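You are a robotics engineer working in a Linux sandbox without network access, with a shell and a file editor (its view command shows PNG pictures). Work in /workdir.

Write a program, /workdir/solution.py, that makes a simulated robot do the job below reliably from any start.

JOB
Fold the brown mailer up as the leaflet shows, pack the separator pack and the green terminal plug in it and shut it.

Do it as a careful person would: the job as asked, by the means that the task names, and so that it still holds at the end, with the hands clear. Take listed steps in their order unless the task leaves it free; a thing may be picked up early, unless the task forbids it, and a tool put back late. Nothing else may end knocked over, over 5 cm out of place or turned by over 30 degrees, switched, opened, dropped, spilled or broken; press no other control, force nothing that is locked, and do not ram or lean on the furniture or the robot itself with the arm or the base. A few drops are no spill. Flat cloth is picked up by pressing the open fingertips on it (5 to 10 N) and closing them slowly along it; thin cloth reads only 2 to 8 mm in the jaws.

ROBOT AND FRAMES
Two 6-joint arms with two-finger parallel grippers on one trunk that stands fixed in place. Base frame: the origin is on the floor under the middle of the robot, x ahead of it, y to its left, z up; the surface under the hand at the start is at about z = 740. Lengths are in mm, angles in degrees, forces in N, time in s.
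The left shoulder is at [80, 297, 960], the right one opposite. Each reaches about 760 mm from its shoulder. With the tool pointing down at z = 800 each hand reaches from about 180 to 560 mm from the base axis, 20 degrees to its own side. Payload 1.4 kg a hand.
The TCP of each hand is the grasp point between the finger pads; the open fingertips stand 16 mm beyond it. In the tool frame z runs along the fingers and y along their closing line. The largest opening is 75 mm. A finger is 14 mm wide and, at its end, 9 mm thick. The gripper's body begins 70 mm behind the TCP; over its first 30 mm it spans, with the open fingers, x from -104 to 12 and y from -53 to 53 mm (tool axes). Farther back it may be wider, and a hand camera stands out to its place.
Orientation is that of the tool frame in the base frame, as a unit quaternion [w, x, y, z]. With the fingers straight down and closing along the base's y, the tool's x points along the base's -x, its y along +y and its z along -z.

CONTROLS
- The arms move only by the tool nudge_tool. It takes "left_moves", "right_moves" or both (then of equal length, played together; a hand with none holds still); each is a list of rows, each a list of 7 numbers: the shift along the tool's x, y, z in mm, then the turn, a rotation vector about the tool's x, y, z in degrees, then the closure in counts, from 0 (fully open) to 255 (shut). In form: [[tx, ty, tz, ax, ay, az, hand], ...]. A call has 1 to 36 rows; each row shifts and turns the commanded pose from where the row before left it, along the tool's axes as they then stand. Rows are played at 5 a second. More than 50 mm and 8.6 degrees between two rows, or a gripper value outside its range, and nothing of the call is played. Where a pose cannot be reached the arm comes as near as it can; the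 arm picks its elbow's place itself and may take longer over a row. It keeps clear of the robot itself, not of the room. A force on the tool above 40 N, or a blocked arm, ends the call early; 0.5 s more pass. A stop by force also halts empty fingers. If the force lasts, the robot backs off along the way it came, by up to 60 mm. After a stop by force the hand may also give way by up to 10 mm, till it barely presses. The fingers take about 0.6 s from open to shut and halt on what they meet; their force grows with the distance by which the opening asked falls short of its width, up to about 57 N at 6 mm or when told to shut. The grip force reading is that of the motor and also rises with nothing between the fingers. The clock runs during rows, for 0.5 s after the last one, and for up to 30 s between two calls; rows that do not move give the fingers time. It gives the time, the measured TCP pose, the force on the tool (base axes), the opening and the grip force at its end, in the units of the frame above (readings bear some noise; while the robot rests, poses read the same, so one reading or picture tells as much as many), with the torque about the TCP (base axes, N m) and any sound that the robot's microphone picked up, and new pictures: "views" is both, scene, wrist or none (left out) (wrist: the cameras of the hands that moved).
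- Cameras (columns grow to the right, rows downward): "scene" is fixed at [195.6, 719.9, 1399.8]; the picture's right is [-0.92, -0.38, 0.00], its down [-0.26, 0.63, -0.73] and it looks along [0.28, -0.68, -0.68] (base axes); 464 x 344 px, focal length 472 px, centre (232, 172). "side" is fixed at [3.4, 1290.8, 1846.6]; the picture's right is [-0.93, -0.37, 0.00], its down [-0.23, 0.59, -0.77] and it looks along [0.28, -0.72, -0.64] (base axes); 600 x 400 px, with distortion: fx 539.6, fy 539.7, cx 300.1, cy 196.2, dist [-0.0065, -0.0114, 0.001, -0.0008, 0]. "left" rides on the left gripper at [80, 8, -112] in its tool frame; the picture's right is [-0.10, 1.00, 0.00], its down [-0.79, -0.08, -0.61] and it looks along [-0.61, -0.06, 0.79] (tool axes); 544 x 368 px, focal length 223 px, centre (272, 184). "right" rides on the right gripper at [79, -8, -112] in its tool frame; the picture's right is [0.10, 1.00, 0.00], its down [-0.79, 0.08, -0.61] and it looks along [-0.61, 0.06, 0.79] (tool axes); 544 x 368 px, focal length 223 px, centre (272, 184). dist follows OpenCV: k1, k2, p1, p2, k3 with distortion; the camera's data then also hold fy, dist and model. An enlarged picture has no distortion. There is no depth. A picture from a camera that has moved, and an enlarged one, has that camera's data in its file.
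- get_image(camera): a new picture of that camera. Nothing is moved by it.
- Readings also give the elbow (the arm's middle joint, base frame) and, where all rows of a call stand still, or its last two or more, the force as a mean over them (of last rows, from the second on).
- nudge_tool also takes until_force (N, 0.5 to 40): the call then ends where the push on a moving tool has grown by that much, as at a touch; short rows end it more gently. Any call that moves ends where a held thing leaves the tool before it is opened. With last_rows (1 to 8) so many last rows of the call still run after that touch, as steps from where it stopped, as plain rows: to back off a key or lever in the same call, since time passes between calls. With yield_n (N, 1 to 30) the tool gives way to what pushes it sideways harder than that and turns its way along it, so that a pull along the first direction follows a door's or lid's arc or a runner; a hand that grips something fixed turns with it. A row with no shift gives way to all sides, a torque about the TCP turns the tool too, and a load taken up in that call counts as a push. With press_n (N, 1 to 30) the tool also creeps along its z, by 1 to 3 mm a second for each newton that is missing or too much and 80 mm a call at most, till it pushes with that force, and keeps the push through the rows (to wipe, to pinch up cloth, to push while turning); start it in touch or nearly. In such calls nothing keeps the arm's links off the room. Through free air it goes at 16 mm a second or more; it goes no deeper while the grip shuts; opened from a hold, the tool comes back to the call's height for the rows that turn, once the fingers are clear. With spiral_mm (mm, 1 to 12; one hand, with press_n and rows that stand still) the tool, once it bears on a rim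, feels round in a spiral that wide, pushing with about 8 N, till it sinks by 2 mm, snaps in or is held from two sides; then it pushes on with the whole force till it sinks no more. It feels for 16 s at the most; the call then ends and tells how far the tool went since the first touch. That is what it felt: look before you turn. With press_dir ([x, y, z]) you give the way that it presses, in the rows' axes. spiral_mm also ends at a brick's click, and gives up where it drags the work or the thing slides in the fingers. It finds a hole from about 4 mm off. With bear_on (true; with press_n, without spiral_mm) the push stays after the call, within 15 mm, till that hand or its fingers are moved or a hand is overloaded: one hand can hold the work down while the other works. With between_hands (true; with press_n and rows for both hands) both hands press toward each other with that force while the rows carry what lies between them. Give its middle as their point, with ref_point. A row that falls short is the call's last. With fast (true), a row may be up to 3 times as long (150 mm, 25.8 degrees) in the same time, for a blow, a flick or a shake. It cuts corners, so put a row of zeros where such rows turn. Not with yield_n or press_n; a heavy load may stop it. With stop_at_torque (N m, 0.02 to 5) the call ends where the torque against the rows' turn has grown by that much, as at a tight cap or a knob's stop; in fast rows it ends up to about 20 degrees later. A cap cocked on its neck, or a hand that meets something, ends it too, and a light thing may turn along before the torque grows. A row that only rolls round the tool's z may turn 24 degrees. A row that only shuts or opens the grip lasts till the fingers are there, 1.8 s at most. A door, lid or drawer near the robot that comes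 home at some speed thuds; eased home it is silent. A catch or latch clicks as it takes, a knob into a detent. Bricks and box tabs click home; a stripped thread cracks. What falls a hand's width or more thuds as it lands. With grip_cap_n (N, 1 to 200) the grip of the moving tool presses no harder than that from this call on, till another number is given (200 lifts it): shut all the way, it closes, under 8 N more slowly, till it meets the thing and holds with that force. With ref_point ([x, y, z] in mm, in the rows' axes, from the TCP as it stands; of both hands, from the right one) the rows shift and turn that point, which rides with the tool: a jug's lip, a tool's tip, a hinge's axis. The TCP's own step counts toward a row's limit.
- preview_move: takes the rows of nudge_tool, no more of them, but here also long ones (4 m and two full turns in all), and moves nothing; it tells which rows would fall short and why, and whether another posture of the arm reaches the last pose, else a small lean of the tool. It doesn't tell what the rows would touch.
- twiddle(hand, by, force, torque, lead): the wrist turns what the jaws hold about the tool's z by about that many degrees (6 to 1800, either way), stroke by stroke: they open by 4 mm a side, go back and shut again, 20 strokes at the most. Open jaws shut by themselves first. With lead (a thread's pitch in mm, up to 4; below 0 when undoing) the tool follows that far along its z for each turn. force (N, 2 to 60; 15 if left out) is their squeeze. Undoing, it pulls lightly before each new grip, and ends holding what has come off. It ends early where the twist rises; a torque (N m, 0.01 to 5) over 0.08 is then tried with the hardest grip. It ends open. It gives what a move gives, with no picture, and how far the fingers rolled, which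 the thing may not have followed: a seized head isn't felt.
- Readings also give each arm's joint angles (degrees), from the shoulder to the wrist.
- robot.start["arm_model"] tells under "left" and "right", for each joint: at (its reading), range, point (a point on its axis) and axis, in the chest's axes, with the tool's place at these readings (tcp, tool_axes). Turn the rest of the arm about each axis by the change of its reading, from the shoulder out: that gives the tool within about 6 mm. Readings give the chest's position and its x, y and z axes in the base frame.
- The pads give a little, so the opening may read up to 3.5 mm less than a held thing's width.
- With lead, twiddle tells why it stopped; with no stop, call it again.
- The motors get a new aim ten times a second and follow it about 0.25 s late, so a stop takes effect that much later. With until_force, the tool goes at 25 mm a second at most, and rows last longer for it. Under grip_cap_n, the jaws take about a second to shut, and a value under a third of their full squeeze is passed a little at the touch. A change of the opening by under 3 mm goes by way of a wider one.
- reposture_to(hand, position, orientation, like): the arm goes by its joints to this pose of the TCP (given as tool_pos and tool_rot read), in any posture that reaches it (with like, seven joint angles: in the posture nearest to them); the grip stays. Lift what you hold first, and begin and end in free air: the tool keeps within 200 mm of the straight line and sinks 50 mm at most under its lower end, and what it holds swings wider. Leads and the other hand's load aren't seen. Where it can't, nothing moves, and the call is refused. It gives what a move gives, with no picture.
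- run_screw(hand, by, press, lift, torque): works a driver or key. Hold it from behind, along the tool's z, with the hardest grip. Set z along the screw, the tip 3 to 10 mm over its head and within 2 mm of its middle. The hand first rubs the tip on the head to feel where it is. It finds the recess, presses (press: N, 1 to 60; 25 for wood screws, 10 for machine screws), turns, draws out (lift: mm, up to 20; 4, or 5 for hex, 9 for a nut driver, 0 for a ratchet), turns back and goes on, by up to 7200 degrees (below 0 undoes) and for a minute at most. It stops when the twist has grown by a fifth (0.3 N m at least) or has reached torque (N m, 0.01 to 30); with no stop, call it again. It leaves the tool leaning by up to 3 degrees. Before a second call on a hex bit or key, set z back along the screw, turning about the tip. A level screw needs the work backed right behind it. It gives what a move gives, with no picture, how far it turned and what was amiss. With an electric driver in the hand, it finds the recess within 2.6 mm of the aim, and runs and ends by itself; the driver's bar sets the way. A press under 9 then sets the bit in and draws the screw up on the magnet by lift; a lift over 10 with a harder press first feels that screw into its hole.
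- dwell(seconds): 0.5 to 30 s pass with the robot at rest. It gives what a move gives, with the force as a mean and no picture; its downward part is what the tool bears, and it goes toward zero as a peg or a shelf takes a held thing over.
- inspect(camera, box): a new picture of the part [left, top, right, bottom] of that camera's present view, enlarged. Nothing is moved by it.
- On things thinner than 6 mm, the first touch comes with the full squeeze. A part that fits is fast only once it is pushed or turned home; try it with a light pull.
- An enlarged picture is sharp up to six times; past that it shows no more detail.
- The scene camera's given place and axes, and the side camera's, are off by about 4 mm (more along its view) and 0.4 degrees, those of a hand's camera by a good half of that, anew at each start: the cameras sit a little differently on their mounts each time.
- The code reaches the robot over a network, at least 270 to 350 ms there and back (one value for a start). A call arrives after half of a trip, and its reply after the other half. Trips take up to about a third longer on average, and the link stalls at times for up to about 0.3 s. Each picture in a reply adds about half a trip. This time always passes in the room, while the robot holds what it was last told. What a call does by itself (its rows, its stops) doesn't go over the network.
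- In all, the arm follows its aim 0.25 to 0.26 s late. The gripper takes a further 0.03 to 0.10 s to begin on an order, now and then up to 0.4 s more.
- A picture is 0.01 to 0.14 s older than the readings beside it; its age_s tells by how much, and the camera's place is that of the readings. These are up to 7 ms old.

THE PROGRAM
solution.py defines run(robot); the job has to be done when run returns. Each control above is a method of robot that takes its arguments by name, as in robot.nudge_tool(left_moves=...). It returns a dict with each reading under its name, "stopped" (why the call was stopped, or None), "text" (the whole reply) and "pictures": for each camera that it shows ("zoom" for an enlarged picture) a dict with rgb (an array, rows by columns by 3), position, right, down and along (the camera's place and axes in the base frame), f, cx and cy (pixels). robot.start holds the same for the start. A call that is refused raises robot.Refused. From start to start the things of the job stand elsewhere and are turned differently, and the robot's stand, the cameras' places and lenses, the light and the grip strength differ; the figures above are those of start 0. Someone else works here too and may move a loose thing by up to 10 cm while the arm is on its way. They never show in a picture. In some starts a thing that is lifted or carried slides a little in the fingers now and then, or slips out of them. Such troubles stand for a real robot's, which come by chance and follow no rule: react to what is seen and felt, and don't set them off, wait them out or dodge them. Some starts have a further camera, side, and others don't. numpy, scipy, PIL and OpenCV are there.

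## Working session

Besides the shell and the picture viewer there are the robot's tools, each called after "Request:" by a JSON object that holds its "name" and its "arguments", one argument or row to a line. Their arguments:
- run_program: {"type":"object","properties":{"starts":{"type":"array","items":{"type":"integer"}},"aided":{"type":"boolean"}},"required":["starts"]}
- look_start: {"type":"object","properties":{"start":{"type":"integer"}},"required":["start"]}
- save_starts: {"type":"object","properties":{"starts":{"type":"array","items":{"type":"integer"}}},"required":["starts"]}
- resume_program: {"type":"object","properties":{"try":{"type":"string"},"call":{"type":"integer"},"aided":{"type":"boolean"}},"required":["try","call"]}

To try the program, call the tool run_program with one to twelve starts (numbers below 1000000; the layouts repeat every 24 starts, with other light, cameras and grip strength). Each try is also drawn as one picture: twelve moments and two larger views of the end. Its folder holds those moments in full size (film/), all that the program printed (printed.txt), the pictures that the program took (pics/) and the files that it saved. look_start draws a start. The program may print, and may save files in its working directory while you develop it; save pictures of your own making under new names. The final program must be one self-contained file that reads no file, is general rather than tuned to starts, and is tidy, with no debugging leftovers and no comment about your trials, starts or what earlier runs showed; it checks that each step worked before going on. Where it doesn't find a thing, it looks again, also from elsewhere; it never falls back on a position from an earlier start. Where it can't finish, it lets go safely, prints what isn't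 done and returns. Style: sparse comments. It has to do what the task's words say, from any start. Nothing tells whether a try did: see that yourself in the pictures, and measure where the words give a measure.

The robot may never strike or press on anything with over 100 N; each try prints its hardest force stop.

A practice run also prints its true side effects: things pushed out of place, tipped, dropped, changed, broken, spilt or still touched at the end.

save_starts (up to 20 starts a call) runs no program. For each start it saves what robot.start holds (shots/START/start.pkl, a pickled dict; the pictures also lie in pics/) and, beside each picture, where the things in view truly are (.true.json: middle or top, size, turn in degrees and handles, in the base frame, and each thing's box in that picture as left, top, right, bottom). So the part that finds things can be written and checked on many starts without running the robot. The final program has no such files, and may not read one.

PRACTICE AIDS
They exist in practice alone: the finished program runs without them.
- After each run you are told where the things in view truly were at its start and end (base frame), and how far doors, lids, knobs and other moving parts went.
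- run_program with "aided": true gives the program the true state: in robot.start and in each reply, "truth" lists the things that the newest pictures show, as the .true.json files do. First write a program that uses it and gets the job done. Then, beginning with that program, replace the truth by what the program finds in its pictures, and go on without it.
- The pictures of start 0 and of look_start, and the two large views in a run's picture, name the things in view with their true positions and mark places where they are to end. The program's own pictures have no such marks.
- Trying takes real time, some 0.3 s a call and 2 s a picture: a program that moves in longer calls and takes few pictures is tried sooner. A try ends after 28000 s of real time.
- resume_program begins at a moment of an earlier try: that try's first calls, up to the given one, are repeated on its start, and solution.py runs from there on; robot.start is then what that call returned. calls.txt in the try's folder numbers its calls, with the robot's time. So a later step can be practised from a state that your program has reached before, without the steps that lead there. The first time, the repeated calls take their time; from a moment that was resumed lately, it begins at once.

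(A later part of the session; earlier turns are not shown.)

View /workdir/runs/096_start6/film.png

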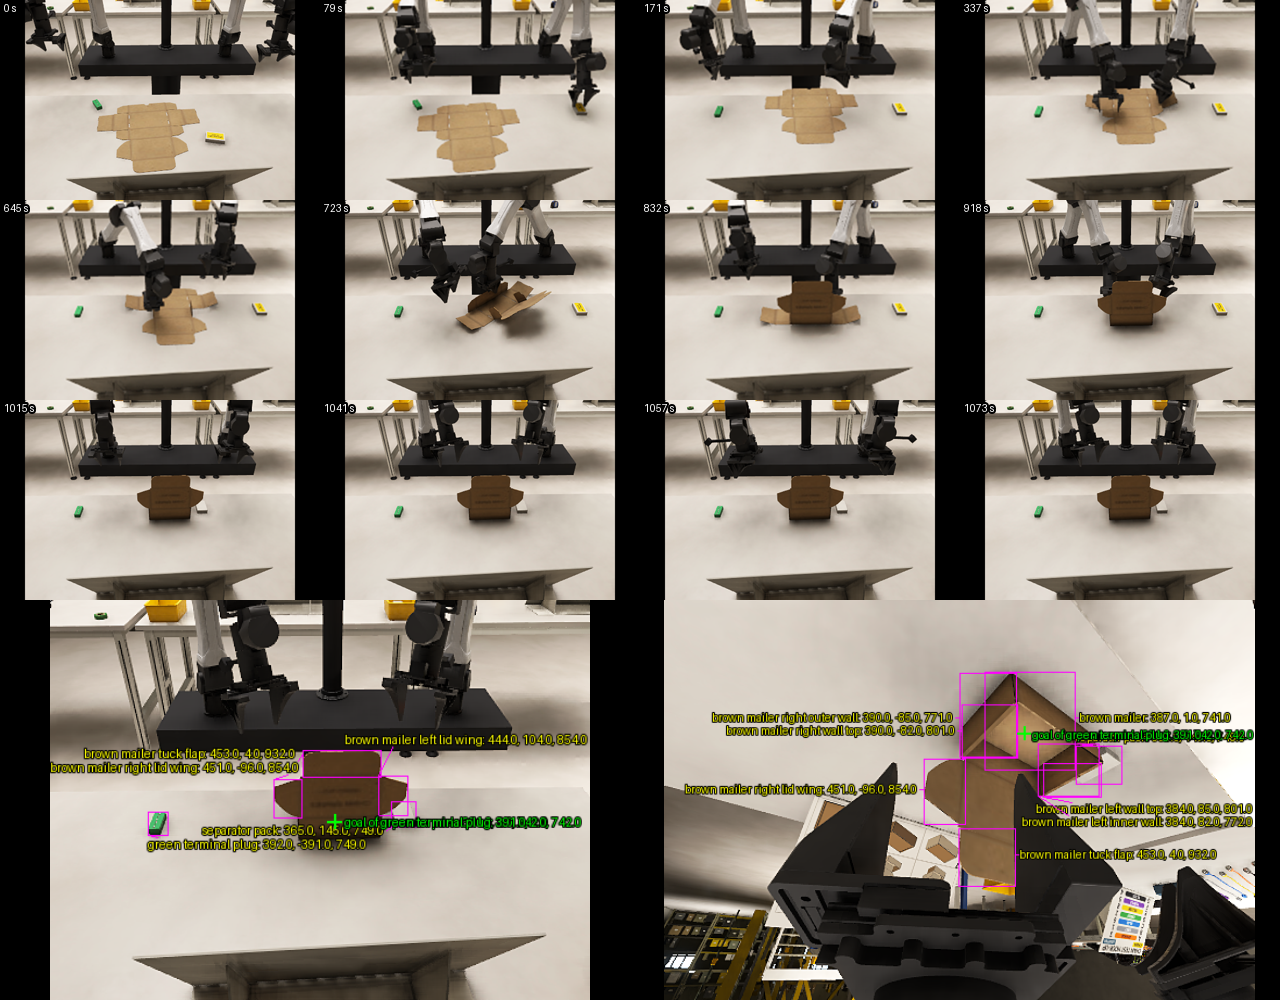

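Request:
{"name": "run_program", "arguments": {
  "starts": [143,144,145,146,147,148,149,150,151,152,153,154]
}}

```text
start 143: the program ran to its end; ended at 1207 s after 814 calls; force stops 0; side effects: none; picture: runs/097_start143/film.png
truly, at the start (base frame, mm): brown mailer middle [370.0, 41.0, 741.0], turned -117.0 degrees; separator pack middle [644.0, 263.0, 749.0], turned 162.0 degrees; brown mailer inside top [374.0, 39.0, 742.0], turned -117.0 degrees; green terminal plug middle [621.0, -227.0, 749.0], turned -92.0 degrees; brown mailer left inner wall middle [452.0, 201.0, 741.0], turned to 0.0 degrees (shut 90.0, open 0.0); brown mailer left front ear middle [345.0, 173.0, 741.0], turned to -0.0 degrees (shut 90.0, open 0.0); brown mailer left wall top middle [437.0, 173.0, 741.0], turned to 0.0 degrees (shut 90.0, open 0.0); brown mailer right inner wall middle [288.0, -120.0, 741.0], turned to 0.0 degrees (shut 90.0, open 0.0)
truly, at the end (base frame, mm): brown mailer middle [487.0, -100.0, 741.0], turned -34.0 degrees; separator pack middle [463.0, -83.0, 751.0], turned -127.0 degrees; brown mailer inside top [489.0, -96.0, 742.0], turned -34.0 degrees; green terminal plug middle [506.0, -116.0, 751.0], turned 60.0 degrees; brown mailer left wall top middle [417.0, -53.0, 801.0], turned to 85.9 degrees (shut 90.0, open 0.0); brown mailer left lid wing middle [426.0, -57.0, 777.0], turned to 97.7 degrees (shut 90.0, open 0.0); brown mailer left outer wall middle [415.0, -52.0, 771.0], turned to 89.6 degrees (shut 90.0, open 0.0); brown mailer left inner wall middle [419.0, -55.0, 772.0], turned to 93.4 degrees (shut 90.0, open 0.0); brown mailer left back ear middle [434.0, -28.0, 770.0], turned to 89.5 degrees (shut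 90.0, open 0.0); brown mailer left front ear middle [401.0, -78.0, 769.0], turned to 89.5 degrees (shut 90.0, open 0.0); brown mailer front wall middle [457.0, -144.0, 771.0], turned to 91.3 degrees (shut 90.0, open 0.0); brown mailer tuck flap middle [458.0, -142.0, 770.0], turned to 86.7 degrees (shut 90.0, open 0.0); brown mailer right front ear middle [540.0, -170.0, 769.0], turned to 89.5 degrees (shut 90.0, open 0.0); brown mailer lid middle [488.0, -98.0, 799.0], turned to 92.8 degrees (shut 90.0, open 0.0); brown mailer right wall top middle [556.0, -146.0, 801.0], turned to 83.2 degrees (shut 90.0, open 0.0); brown mailer right lid wing middle [551.0, -141.0, 777.0], turned to 94.0 degrees (shut 90.0, open 0.0)
truly, parts that move: brown mailer left inner wall turns from 90 (shut) to 0 (open) degrees: 0 at the start, -0.3 to 130 on the way, 93.4 at the end; brown mailer left front ear turns from 90 (shut) to 0 (open) degrees: -0 at the start, -11.2 to 167.4 on the way, 89.5 at the end; brown mailer left wall top turns from 90 (shut) to 0 (open) degrees: 0 at the start, -1.2 to 87.7 on the way, 85.9 at the end; brown mailer right inner wall turns from 90 (shut) to 0 (open) degrees: 0 at the start, -0.1 to 129 on the way, 96.1 at the end; brown mailer right wall top turns from 90 (shut) to 0 (open) degrees: 0 at the start, 0 to 87.3 on the way, 83.2 at the end; brown mailer right back ear turns from 90 (shut) to 0 (open) degrees: 0 at the start, 0 to 172 on the way, 89.5 at the end; brown mailer right outer wall turns from 90 (shut) to 0 (open) degrees: -0 at the start, -0.5 to 90.4 on the way, 89.6 at the end; brown mailer right lid wing turns from 90 (shut) to 0 (open) degrees: 0 at the start, 0 to 159.9 on the way, 94 at the end
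The mailer is folded, packed and shut.

start 144: the program ran to its end; ended at 1297 s after 832 calls; force stops 0; side effects: none; picture: runs/097_start144/film.png
truly, at the start (base frame, mm): brown mailer middle [403.0, 155.0, 741.0], turned -104.0 degrees; separator pack middle [547.0, 253.0, 751.0], turned -73.0 degrees; brown mailer inside top [407.0, 154.0, 742.0], turned -104.0 degrees; green terminal plug middle [335.0, -138.0, 749.0], turned 96.0 degrees; brown mailer right inner wall middle [360.0, -19.0, 741.0], turned to 0.0 degrees (shut 90.0, open 0.0); brown mailer right wall top middle [367.0, 11.0, 741.0], turned to 0.0 degrees (shut 90.0, open 0.0); brown mailer right front ear middle [298.0, 71.0, 741.0], turned to -0.0 degrees (shut 90.0, open 0.0); brown mailer left front ear middle [350.0, 279.0, 741.0], turned to -0.0 degrees (shut 90.0, open 0.0); brown mailer right outer wall middle [375.0, 43.0, 741.0], turned to -0.0 degrees (shut 90.0, open 0.0); brown mailer front wall middle [323.0, 175.0, 741.0], turned to 0.0 degrees (shut 90.0, open 0.0); brown mailer left outer wall middle [432.0, 268.0, 741.0], turned to 0.0 degrees (shut 90.0, open 0.0); brown mailer left wall top middle [440.0, 299.0, 741.0], turned to 0.0 degrees (shut 90.0, open 0.0); brown mailer left inner wall middle [447.0, 330.0, 741.0], turned to 0.0 degrees (shut 90.0, open 0.0); brown mailer right back ear middle [457.0, 32.0, 741.0], turned to 0.0 degrees (shut 90.0, open 0.0); brown mailer left back ear middle [509.0, 239.0, 741.0], turned to -0.0 degrees (shut 90.0, open 0.0); brown mailer back wall middle [485.0, 135.0, 741.0], turned to -0.0 degrees (shut 90.0, open 0.0)
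truly, at the end (base frame, mm): brown mailer middle [485.0, -99.0, 741.0], turned -34.0 degrees; separator pack middle [465.0, -86.0, 751.0], turned 55.0 degrees; brown mailer inside top [487.0, -96.0, 742.0], turned -34.0 degrees; green terminal plug middle [507.0, -114.0, 751.0], turned 57.0 degrees; brown mailer left wall top middle [416.0, -52.0, 801.0], turned to 85.5 degrees (shut 90.0, open 0.0); brown mailer left lid wing middle [424.0, -57.0, 779.0], turned to 96.8 degrees (shut 90.0, open 0.0); brown mailer left outer wall middle [414.0, -51.0, 771.0], turned to 89.6 degrees (shut 90.0, open 0.0); brown mailer left inner wall middle [418.0, -54.0, 772.0], turned to 93.8 degrees (shut 90.0, open 0.0); brown mailer left back ear middle [433.0, -27.0, 770.0], turned to 89.5 degrees (shut 90.0, open 0.0); brown mailer left front ear middle [399.0, -77.0, 769.0], turned to 89.5 degrees (shut 90.0, open 0.0); brown mailer tuck flap middle [456.0, -141.0, 774.0], turned to 88.7 degrees (shut 90.0, open 0.0); brown mailer front wall middle [455.0, -143.0, 771.0], turned to 91.3 degrees (shut 90.0, open 0.0); brown mailer right front ear middle [538.0, -171.0, 769.0], turned to 89.5 degrees (shut 90.0, open 0.0); brown mailer lid middle [486.0, -98.0, 801.0], turned to 90.9 degrees (shut 90.0, open 0.0); brown mailer right wall top middle [554.0, -147.0, 801.0], turned to 84.4 degrees (shut 90.0, open 0.0); brown mailer right lid wing middle [548.0, -141.0, 779.0], turned to 96.3 degrees (shut 90.0, open 0.0)
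truly, parts that move: brown mailer right inner wall turns from 90 (shut) to 0 (open) degrees: 0 at the start, 0 to 129.6 on the way, 94.9 at the end; brown mailer right wall top turns from 90 (shut) to 0 (open) degrees: 0 at the start, 0 to 88 on the way, 84.4 at the end; brown mailer right front ear turns from 90 (shut) to 0 (open) degrees: -0 at the start, -9.8 to 156.4 on the way, 89.5 at the end; brown mailer left front ear turns from 90 (shut) to 0 (open) degrees: -0 at the start, -9.8 to 172 on the way, 89.5 at the end; brown mailer right outer wall turns from 90 (shut) to 0 (open) degrees: -0 at the start, -0.1 to 90.4 on the way, 89.6 at the end; brown mailer front wall turns from 90 (shut) to 0 (open) degrees: 0 at the start, 0 to 145.8 on the way, 91.3 at the end; brown mailer left outer wall turns from 90 (shut) to 0 (open) degrees: 0 at the start, -0.1 to 90.5 on the way, 89.6 at the end; brown mailer left wall top turns from 90 (shut) to 0 (open) degrees: 0 at the start, 0 to 87.4 on the way, 85.5 at the end
The mailer is folded, packed and shut.

start 145: the program ran to its end; ended at 1153 s after 777 calls; force stops 0; side effects: none; picture: runs/097_start145/film.png
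truly, at the start (base frame, mm): brown mailer middle [434.0, -81.0, 741.0], turned -86.0 degrees; separator pack middle [439.0, 273.0, 749.0], turned 173.0 degrees; brown mailer inside top [438.0, -81.0, 742.0], turned -86.0 degrees; green terminal plug middle [620.0, -382.0, 749.0], turned 138.0 degrees; brown mailer left front ear middle [345.0, 19.0, 741.0], turned to -0.0 degrees (shut 90.0, open 0.0); brown mailer left wall top middle [423.0, 67.0, 741.0], turned to 0.0 degrees (shut 90.0, open 0.0); brown mailer left inner wall middle [421.0, 98.0, 741.0], turned to 0.0 degrees (shut 90.0, open 0.0); brown mailer left outer wall middle [426.0, 35.0, 741.0], turned to -0.0 degrees (shut 90.0, open 0.0); brown mailer front wall middle [351.0, -87.0, 741.0], turned to 0.0 degrees (shut 90.0, open 0.0); brown mailer left back ear middle [508.0, 32.0, 741.0], turned to 0.0 degrees (shut 90.0, open 0.0); brown mailer back wall middle [518.0, -75.0, 741.0], turned to -0.0 degrees (shut 90.0, open 0.0); brown mailer right front ear middle [361.0, -194.0, 741.0], turned to -0.0 degrees (shut 90.0, open 0.0); brown mailer left lid wing middle [593.0, 31.0, 741.0], turned to 0.0 degrees (shut 90.0, open 0.0); brown mailer right outer wall middle [443.0, -197.0, 741.0], turned to -0.0 degrees (shut 90.0, open 0.0); brown mailer lid middle [600.0, -69.0, 741.0], turned to -0.0 degrees (shut 90.0, open 0.0); brown mailer right back ear middle [524.0, -182.0, 741.0], turned to 0.0 degrees (shut 90.0, open 0.0)
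truly, at the end (base frame, mm): brown mailer middle [473.0, -79.0, 741.0], turned -37.0 degrees; separator pack middle [452.0, -64.0, 751.0], turned -127.0 degrees; brown mailer inside top [476.0, -76.0, 742.0], turned -37.0 degrees; green terminal plug middle [494.0, -98.0, 751.0], turned -125.0 degrees; brown mailer left wall top middle [406.0, -29.0, 801.0], turned to 86.6 degrees (shut 90.0, open 0.0); brown mailer left lid wing middle [413.0, -33.0, 778.0], turned to 95.8 degrees (shut 90.0, open 0.0); brown mailer left outer wall middle [404.0, -28.0, 771.0], turned to 89.6 degrees (shut 90.0, open 0.0); brown mailer left inner wall middle [408.0, -31.0, 772.0], turned to 92.7 degrees (shut 90.0, open 0.0); brown mailer left back ear middle [424.0, -5.0, 770.0], turned to 89.5 degrees (shut 90.0, open 0.0); brown mailer left front ear middle [388.0, -53.0, 769.0], turned to 89.5 degrees (shut 90.0, open 0.0); brown mailer front wall middle [442.0, -122.0, 771.0], turned to 91.0 degrees (shut 90.0, open 0.0); brown mailer tuck flap middle [443.0, -120.0, 772.0], turned to 87.9 degrees (shut 90.0, open 0.0); brown mailer right front ear middle [523.0, -153.0, 769.0], turned to 89.5 degrees (shut 90.0, open 0.0); brown mailer lid middle [474.0, -78.0, 800.0], turned to 91.6 degrees (shut 90.0, open 0.0); brown mailer right wall top middle [540.0, -129.0, 801.0], turned to 84.8 degrees (shut 90.0, open 0.0); brown mailer right lid wing middle [534.0, -123.0, 778.0], turned to 97.9 degrees (shut 90.0, open 0.0)
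truly, parts that move: brown mailer left front ear turns from 90 (shut) to 0 (open) degrees: -0 at the start, -12.3 to 167 on the way, 89.5 at the end; brown mailer left wall top turns from 90 (shut) to 0 (open) degrees: 0 at the start, 0 to 89.1 on the way, 86.6 at the end; brown mailer left inner wall turns from 90 (shut) to 0 (open) degrees: 0 at the start, -0.4 to 128.2 on the way, 92.7 at the end; brown mailer left outer wall turns from 90 (shut) to 0 (open) degrees: -0 at the start, -0.3 to 90.4 on the way, 89.6 at the end; brown mailer front wall turns from 90 (shut) to 0 (open) degrees: 0 at the start, 0 to 147 on the way, 91 at the end; brown mailer left back ear turns from 90 (shut) to 0 (open) degrees: 0 at the start, 0 to 172 on the way, 89.5 at the end; brown mailer back wall turns from 90 (shut) to 0 (open) degrees: -0 at the start, -0.3 to 90.1 on the way, 89.5 at the end; brown mailer right front ear turns from 90 (shut) to 0 (open) degrees: -0 at the start, -12.3 to 159.4 on the way, 89.5 at the end
The mailer is folded, packed and shut.

start 146: the program ran to its end; ended at 1384 s after 903 calls; force stops 0; side effects: none; picture: runs/097_start146/film.png
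truly, at the start (base frame, mm): brown mailer middle [412.0, -16.0, 741.0], turned 70.0 degrees; separator pack middle [369.0, 322.0, 749.0], turned -143.0 degrees; brown mailer inside top [408.0, -15.0, 742.0], turned 70.0 degrees; green terminal plug middle [483.0, -297.0, 749.0], turned 92.0 degrees; brown mailer right lid wing middle [289.0, 135.0, 741.0], turned to 0.0 degrees (shut 90.0, open 0.0); brown mailer right back ear middle [372.0, 113.0, 741.0], turned to 0.0 degrees (shut 90.0, open 0.0); brown mailer lid middle [256.0, 41.0, 741.0], turned to -0.0 degrees (shut 90.0, open 0.0); brown mailer back wall middle [334.0, 13.0, 741.0], turned to -0.0 degrees (shut 90.0, open 0.0); brown mailer tuck flap middle [182.0, 68.0, 741.0], turned to -0.0 degrees (shut 90.0, open 0.0); brown mailer right outer wall middle [452.0, 93.0, 741.0], turned to -0.0 degrees (shut 90.0, open 0.0); brown mailer right wall top middle [463.0, 123.0, 741.0], turned to 0.0 degrees (shut 90.0, open 0.0); brown mailer right inner wall middle [474.0, 153.0, 741.0], turned to 0.0 degrees (shut 90.0, open 0.0); brown mailer left lid wing middle [221.0, -53.0, 741.0], turned to 0.0 degrees (shut 90.0, open 0.0); brown mailer left back ear middle [299.0, -88.0, 741.0], turned to 0.0 degrees (shut 90.0, open 0.0); brown mailer right front ear middle [526.0, 57.0, 741.0], turned to -0.0 degrees (shut 90.0, open 0.0); brown mailer front wall middle [490.0, -44.0, 741.0], turned to 0.0 degrees (shut 90.0, open 0.0)
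truly, at the end (base frame, mm): brown mailer middle [457.0, -93.0, 741.0], turned -35.0 degrees; separator pack middle [438.0, -84.0, 751.0], turned -126.0 degrees; brown mailer inside top [460.0, -90.0, 742.0], turned -35.0 degrees; green terminal plug middle [480.0, -114.0, 751.0], turned 55.0 degrees; brown mailer left wall top middle [389.0, -45.0, 801.0], turned to 87.2 degrees (shut 90.0, open 0.0); brown mailer left lid wing middle [396.0, -48.0, 777.0], turned to 93.0 degrees (shut 90.0, open 0.0); brown mailer left outer wall middle [387.0, -44.0, 771.0], turned to 89.6 degrees (shut 90.0, open 0.0); brown mailer left inner wall middle [391.0, -47.0, 772.0], turned to 92.1 degrees (shut 90.0, open 0.0); brown mailer front wall middle [427.0, -136.0, 771.0], turned to 91.3 degrees (shut 90.0, open 0.0); brown mailer tuck flap middle [428.0, -135.0, 770.0], turned to 86.5 degrees (shut 90.0, open 0.0); brown mailer left back ear middle [406.0, -20.0, 770.0], turned to 89.5 degrees (shut 90.0, open 0.0); brown mailer right front ear middle [509.0, -165.0, 769.0], turned to 89.5 degrees (shut 90.0, open 0.0); brown mailer left front ear middle [372.0, -69.0, 769.0], turned to 89.5 degrees (shut 90.0, open 0.0); brown mailer right wall top middle [526.0, -142.0, 801.0], turned to 84.4 degrees (shut 90.0, open 0.0); brown mailer lid middle [458.0, -92.0, 799.0], turned to 92.9 degrees (shut 90.0, open 0.0); brown mailer right lid wing middle [519.0, -135.0, 777.0], turned to 97.1 degrees (shut 90.0, open 0.0)
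truly, parts that move: brown mailer right lid wing turns from 90 (shut) to 0 (open) degrees: 0 at the start, 0 to 162.8 on the way, 97.1 at the end; brown mailer right back ear turns from 90 (shut) to 0 (open) degrees: 0 at the start, 0 to 172 on the way, 89.5 at the end; brown mailer lid turns from 90 (shut) to 0 (open) degrees: -0 at the start, -2.3 to 98.8 on the way, 92.9 at the end; brown mailer back wall turns from 90 (shut) to 0 (open) degrees: -0 at the start, -0.6 to 91 on the way, 89.3 at the end; brown mailer tuck flap turns from 90 (shut) to 0 (open) degrees: -0 at the start, -0.1 to 103.9 on the way, 86.5 at the end; brown mailer right outer wall turns from 90 (shut) to 0 (open) degrees: -0 at the start, -0.2 to 90.4 on the way, 89.6 at the end; brown mailer right wall top turns from 90 (shut) to 0 (open) degrees: 0 at the start, 0 to 88 on the way, 84.4 at the end; brown mailer right inner wall turns from 90 (shut) to 0 (open) degrees: 0 at the start, 0 to 130.1 on the way, 94.9 at the end
The mailer is folded, packed and shut.

start 147: the program ran to its end; ended at 1192 s after 838 calls; force stops 0; side effects: none; picture: runs/097_start147/film.png
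truly, at the start (base frame, mm): brown mailer middle [353.0, -88.0, 741.0], turned -74.0 degrees; separator pack middle [385.0, 239.0, 749.0], turned -57.0 degrees; brown mailer inside top [357.0, -86.0, 742.0], turned -74.0 degrees; green terminal plug middle [540.0, -348.0, 749.0], turned -56.0 degrees; brown mailer left wall top middle [312.0, 55.0, 741.0], turned to 0.0 degrees (shut 90.0, open 0.0); brown mailer left inner wall middle [303.0, 86.0, 741.0], turned to 0.0 degrees (shut 90.0, open 0.0); brown mailer left outer wall middle [321.0, 24.0, 741.0], turned to -0.0 degrees (shut 90.0, open 0.0); brown mailer left front ear middle [245.0, -7.0, 741.0], turned to -0.0 degrees (shut 90.0, open 0.0); brown mailer left back ear middle [402.0, 38.0, 741.0], turned to 0.0 degrees (shut 90.0, open 0.0); brown mailer front wall middle [273.0, -110.0, 741.0], turned to 0.0 degrees (shut 90.0, open 0.0); brown mailer back wall middle [433.0, -64.0, 741.0], turned to -0.0 degrees (shut 90.0, open 0.0); brown mailer left lid wing middle [486.0, 55.0, 741.0], turned to 0.0 degrees (shut 90.0, open 0.0); brown mailer lid middle [512.0, -42.0, 741.0], turned to -0.0 degrees (shut 90.0, open 0.0); brown mailer right front ear middle [304.0, -213.0, 741.0], turned to -0.0 degrees (shut 90.0, open 0.0); brown mailer right outer wall middle [385.0, -199.0, 741.0], turned to -0.0 degrees (shut 90.0, open 0.0); brown mailer right back ear middle [461.0, -168.0, 741.0], turned to 0.0 degrees (shut 90.0, open 0.0)
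truly, at the end (base frame, mm): brown mailer middle [493.0, -93.0, 741.0], turned -38.0 degrees; separator pack middle [477.0, -80.0, 751.0], turned 48.0 degrees; brown mailer inside top [496.0, -90.0, 742.0], turned -38.0 degrees; brown mailer left wall top middle [427.0, -42.0, 801.0], turned to 87.3 degrees (shut 90.0, open 0.0); brown mailer left lid wing middle [433.0, -45.0, 778.0], turned to 91.5 degrees (shut 90.0, open 0.0); brown mailer left outer wall middle [425.0, -40.0, 771.0], turned to 89.6 degrees (shut 90.0, open 0.0); brown mailer left inner wall middle [430.0, -44.0, 772.0], turned to 92.0 degrees (shut 90.0, open 0.0); brown mailer tuck flap middle [462.0, -133.0, 773.0], turned to 88.0 degrees (shut 90.0, open 0.0); brown mailer front wall middle [461.0, -135.0, 771.0], turned to 91.3 degrees (shut 90.0, open 0.0); brown mailer left back ear middle [446.0, -18.0, 770.0], turned to 89.5 degrees (shut 90.0, open 0.0); brown mailer left front ear middle [409.0, -65.0, 769.0], turned to 89.5 degrees (shut 90.0, open 0.0); brown mailer lid middle [495.0, -92.0, 800.0], turned to 91.5 degrees (shut 90.0, open 0.0); brown mailer right wall top middle [559.0, -145.0, 801.0], turned to 84.2 degrees (shut 90.0, open 0.0); brown mailer right lid wing middle [554.0, -139.0, 778.0], turned to 94.3 degrees (shut 90.0, open 0.0); brown mailer right inner wall middle [557.0, -143.0, 772.0], turned to 95.1 degrees (shut 90.0, open 0.0); brown mailer right outer wall middle [561.0, -146.0, 771.0], turned to 89.6 degrees (shut 90.0, open 0.0)
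truly, parts that move: brown mailer left wall top turns from 90 (shut) to 0 (open) degrees: 0 at the start, -0.3 to 89.2 on the way, 87.3 at the end; brown mailer left inner wall turns from 90 (shut) to 0 (open) degrees: 0 at the start, -0.8 to 128 on the way, 92 at the end; brown mailer left outer wall turns from 90 (shut) to 0 (open) degrees: -0 at the start, -0.2 to 90.4 on the way, 89.6 at the end; brown mailer left front ear turns from 90 (shut) to 0 (open) degrees: -0 at the start, -10.6 to 171.5 on the way, 89.5 at the end; brown mailer left back ear turns from 90 (shut) to 0 (open) degrees: 0 at the start, 0 to 172 on the way, 89.5 at the end; brown mailer front wall turns from 90 (shut) to 0 (open) degrees: 0 at the start, 0 to 146.2 on the way, 91.3 at the end; brown mailer back wall turns from 90 (shut) to 0 (open) degrees: -0 at the start, -0.7 to 90.4 on the way, 89.1 at the end; brown mailer left lid wing turns from 90 (shut) to 0 (open) degrees: 0 at the start, -0.3 to 154 on the way, 91.5 at the end
The mailer is folded, packed and shut.

start 148: the program ran to its end; ended at 1305 s after 858 calls; force stops 0; side effects: none; picture: runs/097_start148/film.png
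truly, at the start (base frame, mm): brown mailer middle [442.0, -9.0, 741.0], turned -110.0 degrees; separator pack middle [488.0, 365.0, 749.0], turned -32.0 degrees; brown mailer inside top [446.0, -11.0, 742.0], turned -110.0 degrees; green terminal plug middle [474.0, -227.0, 749.0], turned 5.0 degrees; brown mailer right inner wall middle [379.0, -178.0, 741.0], turned to 0.0 degrees (shut 90.0, open 0.0); brown mailer right wall top middle [390.0, -148.0, 741.0], turned to 0.0 degrees (shut 90.0, open 0.0); brown mailer right outer wall middle [401.0, -118.0, 741.0], turned to -0.0 degrees (shut 90.0, open 0.0); brown mailer right front ear middle [328.0, -81.0, 741.0], turned to -0.0 degrees (shut 90.0, open 0.0); brown mailer right back ear middle [481.0, -138.0, 741.0], turned to 0.0 degrees (shut 90.0, open 0.0); brown mailer front wall middle [364.0, 20.0, 741.0], turned to 0.0 degrees (shut 90.0, open 0.0); brown mailer right lid wing middle [564.0, -161.0, 741.0], turned to 0.0 degrees (shut 90.0, open 0.0); brown mailer back wall middle [520.0, -38.0, 741.0], turned to -0.0 degrees (shut 90.0, open 0.0); brown mailer lid middle [597.0, -67.0, 741.0], turned to -0.0 degrees (shut 90.0, open 0.0); brown mailer left front ear middle [403.0, 120.0, 741.0], turned to -0.0 degrees (shut 90.0, open 0.0); brown mailer left outer wall middle [483.0, 100.0, 741.0], turned to -0.0 degrees (shut 90.0, open 0.0); brown mailer left back ear middle [556.0, 62.0, 741.0], turned to 0.0 degrees (shut 90.0, open 0.0)
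truly, at the end (base frame, mm): brown mailer middle [493.0, -94.0, 741.0], turned -34.0 degrees; separator pack middle [475.0, -79.0, 751.0], turned 56.0 degrees; brown mailer inside top [496.0, -91.0, 742.0], turned -34.0 degrees; green terminal plug middle [518.0, -108.0, 751.0], turned 57.0 degrees; brown mailer left wall top middle [424.0, -47.0, 801.0], turned to 87.4 degrees (shut 90.0, open 0.0); brown mailer left lid wing middle [431.0, -52.0, 779.0], turned to 96.1 degrees (shut 90.0, open 0.0); brown mailer left outer wall middle [422.0, -46.0, 771.0], turned to 89.6 degrees (shut 90.0, open 0.0); brown mailer left inner wall middle [426.0, -49.0, 772.0], turned to 91.9 degrees (shut 90.0, open 0.0); brown mailer left back ear middle [441.0, -22.0, 770.0], turned to 89.5 degrees (shut 90.0, open 0.0); brown mailer tuck flap middle [465.0, -136.0, 774.0], turned to 88.7 degrees (shut 90.0, open 0.0); brown mailer front wall middle [464.0, -138.0, 771.0], turned to 91.3 degrees (shut 90.0, open 0.0); brown mailer left front ear middle [408.0, -72.0, 769.0], turned to 89.5 degrees (shut 90.0, open 0.0); brown mailer lid middle [495.0, -92.0, 801.0], turned to 90.9 degrees (shut 90.0, open 0.0); brown mailer right front ear middle [547.0, -165.0, 769.0], turned to 89.5 degrees (shut 90.0, open 0.0); brown mailer right wall top middle [563.0, -140.0, 801.0], turned to 85.2 degrees (shut 90.0, open 0.0); brown mailer right lid wing middle [556.0, -135.0, 779.0], turned to 97.7 degrees (shut 90.0, open 0.0)
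truly, parts that move: brown mailer right inner wall turns from 90 (shut) to 0 (open) degrees: 0 at the start, -0.1 to 130.3 on the way, 94 at the end; brown mailer right wall top turns from 90 (shut) to 0 (open) degrees: 0 at the start, 0 to 88.4 on the way, 85.2 at the end; brown mailer right outer wall turns from 90 (shut) to 0 (open) degrees: -0 at the start, -0.3 to 90.4 on the way, 89.6 at the end; brown mailer right front ear turns from 90 (shut) to 0 (open) degrees: -0 at the start, -11 to 158.1 on the way, 89.5 at the end; brown mailer right back ear turns from 90 (shut) to 0 (open) degrees: 0 at the start, 0 to 172 on the way, 89.5 at the end; brown mailer front wall turns from 90 (shut) to 0 (open) degrees: 0 at the start, 0 to 146.4 on the way, 91.3 at the end; brown mailer right lid wing turns from 90 (shut) to 0 (open) degrees: 0 at the start, -0.4 to 165.5 on the way, 97.7 at the end; brown mailer back wall turns from 90 (shut) to 0 (open) degrees: -0 at the start, -0.8 to 90.5 on the way, 89.1 at the end
The mailer is folded, packed and shut.

start 149: the program ran to its end; ended at 1449 s after 960 calls; force stops 0; side effects: none; picture: runs/097_start149/film.png
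truly, at the start (base frame, mm): brown mailer middle [318.0, -19.0, 741.0], turned 23.0 degrees; separator pack middle [451.0, 201.0, 749.0], turned 121.0 degrees; brown mailer inside top [316.0, -15.0, 742.0], turned 23.0 degrees; green terminal plug middle [334.0, -290.0, 749.0], turned 95.0 degrees; brown mailer left front ear middle [252.0, -136.0, 741.0], turned to -0.0 degrees (shut 90.0, open 0.0); brown mailer front wall middle [351.0, -95.0, 741.0], turned to 0.0 degrees (shut 90.0, open 0.0); brown mailer left outer wall middle [211.0, -65.0, 741.0], turned to -0.0 degrees (shut 90.0, open 0.0); brown mailer left wall top middle [182.0, -78.0, 741.0], turned to -0.0 degrees (shut 90.0, open 0.0); brown mailer left inner wall middle [152.0, -90.0, 741.0], turned to -0.0 degrees (shut 90.0, open 0.0); brown mailer right front ear middle [448.0, -51.0, 741.0], turned to -0.0 degrees (shut 90.0, open 0.0); brown mailer left back ear middle [187.0, 14.0, 741.0], turned to 0.0 degrees (shut 90.0, open 0.0); brown mailer back wall middle [284.0, 58.0, 741.0], turned to -0.0 degrees (shut 90.0, open 0.0); brown mailer right outer wall middle [424.0, 27.0, 741.0], turned to -0.0 degrees (shut 90.0, open 0.0); brown mailer right wall top middle [454.0, 40.0, 741.0], turned to 0.0 degrees (shut 90.0, open 0.0); brown mailer tuck flap middle [220.0, 206.0, 741.0], turned to -0.0 degrees (shut 90.0, open 0.0); brown mailer right back ear middle [383.0, 99.0, 741.0], turned to 0.0 degrees (shut 90.0, open 0.0)
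truly, at the end (base frame, mm): brown mailer middle [437.0, -97.0, 741.0], turned -37.0 degrees; separator pack middle [419.0, -83.0, 751.0], turned -130.0 degrees; brown mailer inside top [439.0, -94.0, 742.0], turned -37.0 degrees; green terminal plug middle [459.0, -118.0, 751.0], turned -125.0 degrees; brown mailer left wall top middle [369.0, -47.0, 801.0], turned to 86.5 degrees (shut 90.0, open 0.0); brown mailer left lid wing middle [376.0, -50.0, 778.0], turned to 93.3 degrees (shut 90.0, open 0.0); brown mailer left outer wall middle [368.0, -45.0, 771.0], turned to 89.6 degrees (shut 90.0, open 0.0); brown mailer left inner wall middle [372.0, -48.0, 772.0], turned to 92.8 degrees (shut 90.0, open 0.0); brown mailer left back ear middle [388.0, -22.0, 770.0], turned to 89.5 degrees (shut 90.0, open 0.0); brown mailer tuck flap middle [406.0, -138.0, 773.0], turned to 88.1 degrees (shut 90.0, open 0.0); brown mailer front wall middle [405.0, -139.0, 771.0], turned to 91.3 degrees (shut 90.0, open 0.0); brown mailer left front ear middle [352.0, -70.0, 769.0], turned to 89.5 degrees (shut 90.0, open 0.0); brown mailer right front ear middle [486.0, -171.0, 769.0], turned to 89.5 degrees (shut 90.0, open 0.0); brown mailer right wall top middle [504.0, -147.0, 801.0], turned to 83.7 degrees (shut 90.0, open 0.0); brown mailer lid middle [438.0, -95.0, 800.0], turned to 91.5 degrees (shut 90.0, open 0.0); brown mailer right lid wing middle [498.0, -141.0, 778.0], turned to 94.8 degrees (shut 90.0, open 0.0)
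truly, parts that move: brown mailer left front ear turns from 90 (shut) to 0 (open) degrees: -0 at the start, -11.6 to 167.8 on the way, 89.5 at the end; brown mailer front wall turns from 90 (shut) to 0 (open) degrees: 0 at the start, 0 to 146.6 on the way, 91.3 at the end; brown mailer left outer wall turns from 90 (shut) to 0 (open) degrees: -0 at the start, -0.6 to 90.4 on the way, 89.6 at the end; brown mailer left wall top turns from 90 (shut) to 0 (open) degrees: -0 at the start, -1.1 to 88.5 on the way, 86.5 at the end; brown mailer left inner wall turns from 90 (shut) to 0 (open) degrees: -0 at the start, -0.5 to 128.6 on the way, 92.8 at the end; brown mailer right front ear turns from 90 (shut) to 0 (open) degrees: -0 at the start, -11.6 to 155.8 on the way, 89.5 at the end; brown mailer left back ear turns from 90 (shut) to 0 (open) degrees: 0 at the start, 0 to 172 on the way, 89.5 at the end; brown mailer back wall turns from 90 (shut) to 0 (open) degrees: -0 at the start, -0.6 to 90.7 on the way, 89.1 at the end
The mailer is folded, packed and shut.

start 150: the program ran to its end; ended at 1196 s after 818 calls; force stops 0; side effects: none; picture: runs/097_start150/film.png
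truly, at the start (base frame, mm): brown mailer middle [440.0, -86.0, 741.0], turned -84.0 degrees; separator pack middle [561.0, 171.0, 749.0], turned -100.0 degrees; brown mailer inside top [444.0, -85.0, 742.0], turned -84.0 degrees; green terminal plug middle [341.0, -320.0, 749.0], turned -149.0 degrees; brown mailer right inner wall middle [460.0, -265.0, 741.0], turned to 0.0 degrees (shut 90.0, open 0.0); brown mailer right front ear middle [371.0, -201.0, 741.0], turned to -0.0 degrees (shut 90.0, open 0.0); brown mailer right wall top middle [457.0, -233.0, 741.0], turned to 0.0 degrees (shut 90.0, open 0.0); brown mailer left inner wall middle [420.0, 93.0, 741.0], turned to 0.0 degrees (shut 90.0, open 0.0); brown mailer right outer wall middle [453.0, -201.0, 741.0], turned to -0.0 degrees (shut 90.0, open 0.0)
truly, at the end (base frame, mm): brown mailer middle [465.0, -87.0, 741.0], turned -37.0 degrees; separator pack middle [445.0, -73.0, 751.0], turned 52.0 degrees; brown mailer inside top [467.0, -84.0, 742.0], turned -37.0 degrees; green terminal plug middle [488.0, -103.0, 751.0], turned -126.0 degrees; brown mailer left wall top middle [398.0, -37.0, 801.0], turned to 86.0 degrees (shut 90.0, open 0.0); brown mailer left lid wing middle [405.0, -40.0, 777.0], turned to 93.5 degrees (shut 90.0, open 0.0); brown mailer left outer wall middle [396.0, -35.0, 771.0], turned to 89.6 degrees (shut 90.0, open 0.0); brown mailer left inner wall middle [400.0, -38.0, 772.0], turned to 93.3 degrees (shut 90.0, open 0.0); brown mailer front wall middle [433.0, -129.0, 771.0], turned to 91.3 degrees (shut 90.0, open 0.0); brown mailer tuck flap middle [434.0, -128.0, 770.0], turned to 86.5 degrees (shut 90.0, open 0.0); brown mailer left back ear middle [416.0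, -13.0, 770.0], turned to 89.5 degrees (shut 90.0, open 0.0); brown mailer left front ear middle [380.0, -60.0, 769.0], turned to 89.5 degrees (shut 90.0, open 0.0); brown mailer right front ear middle [514.0, -161.0, 769.0], turned to 89.5 degrees (shut 90.0, open 0.0); brown mailer right wall top middle [532.0, -138.0, 801.0], turned to 84.5 degrees (shut 90.0, open 0.0); brown mailer lid middle [466.0, -86.0, 799.0], turned to 92.9 degrees (shut 90.0, open 0.0); brown mailer right lid wing middle [525.0, -131.0, 777.0], turned to 97.4 degrees (shut 90.0, open 0.0)
truly, parts that move: brown mailer right inner wall turns from 90 (shut) to 0 (open) degrees: 0 at the start, 0 to 129.7 on the way, 94.8 at the end; brown mailer right front ear turns from 90 (shut) to 0 (open) degrees: -0 at the start, -10.3 to 159.8 on the way, 89.5 at the end; brown mailer right wall top turns from 90 (shut) to 0 (open) degrees: 0 at the start, 0 to 87.7 on the way, 84.5 at the end; brown mailer left inner wall turns from 90 (shut) to 0 (open) degrees: 0 at the start, -0.3 to 128.3 on the way, 93.3 at the end; brown mailer right outer wall turns from 90 (shut) to 0 (open) degrees: -0 at the start, -0.4 to 90.4 on the way, 89.6 at the end; brown mailer left wall top turns from 90 (shut) to 0 (open) degrees: 0 at the start, 0 to 87.9 on the way, 86 at the end; brown mailer left front ear turns from 90 (shut) to 0 (open) degrees: -0 at the start, -10.3 to 171.4 on the way, 89.5 at the end; brown mailer left outer wall turns from 90 (shut) to 0 (open) degrees: -0 at the start, -0.6 to 90.4 on the way, 89.6 at the end
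The mailer is folded, packed and shut.

start 151: the program ran to its end; ended at 781 s after 479 calls; force stops 0; side effects: none; picture: runs/097_start151/film.png
truly, at the start (base frame, mm): brown mailer middle [469.0, -5.0, 741.0], turned 144.0 degrees; separator pack middle [357.0, 368.0, 749.0], turned 137.0 degrees; brown mailer inside top [467.0, -9.0, 742.0], turned 144.0 degrees; green terminal plug middle [442.0, -306.0, 749.0], turned 157.0 degrees; brown mailer tuck flap middle [326.0, -205.0, 741.0], turned to -0.0 degrees (shut 90.0, open 0.0); brown mailer lid middle [372.0, -140.0, 741.0], turned to -0.0 degrees (shut 90.0, open 0.0); brown mailer right inner wall middle [322.0, 99.0, 741.0], turned to 0.0 degrees (shut 90.0, open 0.0); brown mailer right front ear middle [430.0, 123.0, 741.0], turned to -0.0 degrees (shut 90.0, open 0.0); brown mailer right wall top middle [348.0, 81.0, 741.0], turned to 0.0 degrees (shut 90.0, open 0.0); brown mailer right lid wing middle [290.0, -83.0, 741.0], turned to 0.0 degrees (shut 90.0, open 0.0); brown mailer left lid wing middle [453.0, -199.0, 741.0], turned to 0.0 degrees (shut 90.0, open 0.0); brown mailer right outer wall middle [375.0, 62.0, 741.0], turned to -0.0 degrees (shut 90.0, open 0.0); brown mailer back wall middle [420.0, -73.0, 741.0], turned to -0.0 degrees (shut 90.0, open 0.0); brown mailer right back ear middle [334.0, -10.0, 741.0], turned to 0.0 degrees (shut 90.0, open 0.0); brown mailer left back ear middle [508.0, -134.0, 741.0], turned to 0.0 degrees (shut 90.0, open 0.0); brown mailer front wall middle [517.0, 62.0, 741.0], turned to 0.0 degrees (shut 90.0, open 0.0)
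truly, at the end (base frame, mm): brown mailer middle [383.0, 7.0, 774.0], turned -102.0 degrees; separator pack middle [357.0, 368.0, 749.0], turned 137.0 degrees; brown mailer inside top [387.0, 7.0, 772.0], turned -102.0 degrees; green terminal plug middle [371.0, -413.0, 749.0], turned 176.0 degrees; brown mailer right front ear middle [360.0, -74.0, 816.0], turned to 87.4 degrees (shut 90.0, open 0.0); brown mailer right inner wall middle [406.0, -109.0, 832.0], turned to 74.2 degrees (shut 90.0, open 0.0); brown mailer left front ear middle [379.0, 117.0, 830.0], turned to -1.1 degrees (shut 90.0, open 0.0); brown mailer front wall middle [359.0, 12.0, 831.0], turned to 87.3 degrees (shut 90.0, open 0.0); brown mailer right wall top middle [387.0, -121.0, 812.0], turned to 1.2 degrees (shut 90.0, open 0.0); brown mailer right outer wall middle [376.0, -98.0, 792.0], turned to 50.5 degrees (shut 90.0, open 0.0); brown mailer left outer wall middle [407.0, 121.0, 774.0], turned to 0.4 degrees (shut 90.0, open 0.0); brown mailer right back ear middle [436.0, -89.0, 764.0], turned to 87.6 degrees (shut 90.0, open 0.0); brown mailer left wall top middle [413.0, 153.0, 774.0], turned to 0.3 degrees (shut 90.0, open 0.0); brown mailer left back ear middle [469.0, 75.0, 764.0], turned to 90.8 degrees (shut 90.0, open 0.0); brown mailer left inner wall middle [425.0, 181.0, 782.0], turned to 19.6 degrees (shut 90.0, open 0.0); brown mailer back wall middle [454.0, -7.0, 741.0], turned to 38.0 degrees (shut 90.0, open 0.0)
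truly, parts that move: brown mailer tuck flap turns from 90 (shut) to 0 (open) degrees: -0 at the start, -0 to 0.2 on the way, 0 at the end; brown mailer lid turns from 90 (shut) to 0 (open) degrees: -0 at the start, -2.2 to 0.5 on the way, 0 at the end; brown mailer right inner wall turns from 90 (shut) to 0 (open) degrees: 0 at the start, 0 to 135.9 on the way, 74.2 at the end; brown mailer right front ear turns from 90 (shut) to 0 (open) degrees: -0 at the start, -11.8 to 156.2 on the way, 87.4 at the end; brown mailer right wall top turns from 90 (shut) to 0 (open) degrees: 0 at the start, -6.7 to 14.8 on the way, 1.2 at the end; brown mailer right lid wing turns from 90 (shut) to 0 (open) degrees: 0 at the start, 0 to 0.2 on the way, 0.1 at the end; brown mailer left lid wing turns from 90 (shut) to 0 (open) degrees: 0 at the start, -0.4 to 0.1 on the way, -0.4 at the end; brown mailer right outer wall turns from 90 (shut) to 0 (open) degrees: -0 at the start, -0.2 to 90.4 on the way, 50.5 at the end
Stopped because stopped in row 1 (right hand): the held thing left the tool; the commanded pose is now the measured one. Not done: roll and lock the sides; pack the separator pack and the plug; fold the wings; fold the tuck; shut the lid

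start 152: the program ran to its end; ended at 1230 s after 852 calls; force stops 0; side effects: none; picture: runs/097_start152/film.png
truly, at the start (base frame, mm): brown mailer middle [408.0, -68.0, 741.0], turned -111.0 degrees; separator pack middle [403.0, 297.0, 749.0], turned -116.0 degrees; brown mailer inside top [412.0, -69.0, 742.0], turned -111.0 degrees; green terminal plug middle [478.0, -288.0, 749.0], turned 170.0 degrees; brown mailer left front ear middle [369.0, 61.0, 741.0], turned to -0.0 degrees (shut 90.0, open 0.0); brown mailer front wall middle [330.0, -38.0, 741.0], turned to 0.0 degrees (shut 90.0, open 0.0); brown mailer left outer wall middle [449.0, 41.0, 741.0], turned to -0.0 degrees (shut 90.0, open 0.0); brown mailer left wall top middle [460.0, 71.0, 741.0], turned to 0.0 degrees (shut 90.0, open 0.0); brown mailer left inner wall middle [472.0, 101.0, 741.0], turned to 0.0 degrees (shut 90.0, open 0.0); brown mailer right front ear middle [294.0, -139.0, 741.0], turned to -0.0 degrees (shut 90.0, open 0.0); brown mailer left back ear middle [522.0, 3.0, 741.0], turned to 0.0 degrees (shut 90.0, open 0.0); brown mailer back wall middle [486.0, -97.0, 741.0], turned to -0.0 degrees (shut 90.0, open 0.0); brown mailer right outer wall middle [367.0, -176.0, 741.0], turned to -0.0 degrees (shut 90.0, open 0.0); brown mailer right wall top middle [356.0, -206.0, 741.0], turned to 0.0 degrees (shut 90.0, open 0.0); brown mailer right back ear middle [447.0, -197.0, 741.0], turned to 0.0 degrees (shut 90.0, open 0.0); brown mailer left lid wing middle [600.0, -33.0, 741.0], turned to 0.0 degrees (shut 90.0, open 0.0)
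truly, at the end (base frame, mm): brown mailer middle [475.0, -81.0, 741.0], turned -35.0 degrees; separator pack middle [461.0, -66.0, 751.0], turned -129.0 degrees; brown mailer inside top [478.0, -78.0, 742.0], turned -35.0 degrees; brown mailer left wall top middle [407.0, -33.0, 801.0], turned to 86.3 degrees (shut 90.0, open 0.0); brown mailer left lid wing middle [413.0, -37.0, 778.0], turned to 91.3 degrees (shut 90.0, open 0.0); brown mailer left outer wall middle [405.0, -32.0, 771.0], turned to 89.6 degrees (shut 90.0, open 0.0); brown mailer left inner wall middle [409.0, -35.0, 772.0], turned to 93.0 degrees (shut 90.0, open 0.0); brown mailer tuck flap middle [446.0, -123.0, 774.0], turned to 88.9 degrees (shut 90.0, open 0.0); brown mailer left back ear middle [425.0, -9.0, 770.0], turned to 89.5 degrees (shut 90.0, open 0.0); brown mailer front wall middle [445.0, -125.0, 771.0], turned to 90.9 degrees (shut 90.0, open 0.0); brown mailer left front ear middle [390.0, -58.0, 769.0], turned to 89.5 degrees (shut 90.0, open 0.0); brown mailer right front ear middle [527.0, -154.0, 769.0], turned to 89.5 degrees (shut 90.0, open 0.0); brown mailer right wall top middle [544.0, -130.0, 801.0], turned to 85.6 degrees (shut 90.0, open 0.0); brown mailer lid middle [476.0, -80.0, 801.0], turned to 90.7 degrees (shut 90.0, open 0.0); brown mailer right lid wing middle [537.0, -124.0, 779.0], turned to 98.4 degrees (shut 90.0, open 0.0); brown mailer right inner wall middle [542.0, -128.0, 772.0], turned to 93.7 degrees (shut 90.0, open 0.0)
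truly, parts that move: brown mailer left front ear turns from 90 (shut) to 0 (open) degrees: -0 at the start, -10.2 to 171.3 on the way, 89.5 at the end; brown mailer front wall turns from 90 (shut) to 0 (open) degrees: 0 at the start, 0 to 146 on the way, 90.9 at the end; brown mailer left outer wall turns from 90 (shut) to 0 (open) degrees: -0 at the start, -0.2 to 90.4 on the way, 89.6 at the end; brown mailer left wall top turns from 90 (shut) to 0 (open) degrees: 0 at the start, 0 to 88.3 on the way, 86.3 at the end; brown mailer left inner wall turns from 90 (shut) to 0 (open) degrees: 0 at the start, -1.2 to 127.7 on the way, 93 at the end; brown mailer right front ear turns from 90 (shut) to 0 (open) degrees: -0 at the start, -10.2 to 156.1 on the way, 89.5 at the end; brown mailer left back ear turns from 90 (shut) to 0 (open) degrees: 0 at the start, 0 to 168.8 on the way, 89.5 at the end; brown mailer back wall turns from 90 (shut) to 0 (open) degrees: -0 at the start, -0.6 to 90.5 on the way, 89.4 at the end
The mailer is folded, packed and shut.

start 153: the program ran to its end; ended at 1325 s after 853 calls; force stops 0; side effects: none; picture: runs/097_start153/film.png
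truly, at the start (base frame, mm): brown mailer middle [478.0, 61.0, 741.0], turned 149.0 degrees; separator pack middle [482.0, 275.0, 749.0], turned 154.0 degrees; brown mailer inside top [475.0, 58.0, 742.0], turned 149.0 degrees; green terminal plug middle [466.0, -331.0, 749.0], turned -19.0 degrees; brown mailer tuck flap middle [352.0, -149.0, 741.0], turned to -0.0 degrees (shut 90.0, open 0.0); brown mailer lid middle [392.0, -81.0, 741.0], turned to -0.0 degrees (shut 90.0, open 0.0); brown mailer left lid wing middle [478.0, -134.0, 741.0], turned to 0.0 degrees (shut 90.0, open 0.0); brown mailer right lid wing middle [306.0, -31.0, 741.0], turned to 0.0 degrees (shut 90.0, open 0.0); brown mailer back wall middle [435.0, -11.0, 741.0], turned to -0.0 degrees (shut 90.0, open 0.0); brown mailer left back ear middle [527.0, -64.0, 741.0], turned to 0.0 degrees (shut 90.0, open 0.0); brown mailer right back ear middle [344.0, 46.0, 741.0], turned to 0.0 degrees (shut 90.0, open 0.0); brown mailer left outer wall middle [577.0, 1.0, 741.0], turned to -0.0 degrees (shut 90.0, open 0.0); brown mailer left wall top middle [605.0, -15.0, 741.0], turned to 0.0 degrees (shut 90.0, open 0.0); brown mailer right outer wall middle [378.0, 120.0, 741.0], turned to -0.0 degrees (shut 90.0, open 0.0); brown mailer left inner wall middle [632.0, -31.0, 741.0], turned to 0.0 degrees (shut 90.0, open 0.0); brown mailer right wall top middle [350.0, 137.0, 741.0], turned to 0.0 degrees (shut 90.0, open 0.0)
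truly, at the end (base frame, mm): brown mailer middle [495.0, -81.0, 741.0], turned -32.0 degrees; separator pack middle [471.0, -73.0, 751.0], turned -123.0 degrees; brown mailer inside top [497.0, -78.0, 742.0], turned -32.0 degrees; green terminal plug middle [517.0, -97.0, 751.0], turned 60.0 degrees; brown mailer left wall top middle [424.0, -36.0, 801.0], turned to 84.7 degrees (shut 90.0, open 0.0); brown mailer left lid wing middle [431.0, -40.0, 778.0], turned to 94.5 degrees (shut 90.0, open 0.0); brown mailer left outer wall middle [422.0, -35.0, 771.0], turned to 89.6 degrees (shut 90.0, open 0.0); brown mailer left inner wall middle [426.0, -38.0, 772.0], turned to 94.5 degrees (shut 90.0, open 0.0); brown mailer left back ear middle [440.0, -11.0, 770.0], turned to 89.5 degrees (shut 90.0, open 0.0); brown mailer front wall middle [467.0, -126.0, 771.0], turned to 91.3 degrees (shut 90.0, open 0.0); brown mailer tuck flap middle [468.0, -124.0, 772.0], turned to 87.8 degrees (shut 90.0, open 0.0); brown mailer left front ear middle [408.0, -61.0, 769.0], turned to 89.5 degrees (shut 90.0, open 0.0); brown mailer right front ear middle [550.0, -150.0, 769.0], turned to 89.5 degrees (shut 90.0, open 0.0); brown mailer lid middle [496.0, -79.0, 800.0], turned to 91.7 degrees (shut 90.0, open 0.0); brown mailer right wall top middle [566.0, -126.0, 801.0], turned to 84.4 degrees (shut 90.0, open 0.0); brown mailer right lid wing middle [559.0, -120.0, 778.0], turned to 95.7 degrees (shut 90.0, open 0.0)
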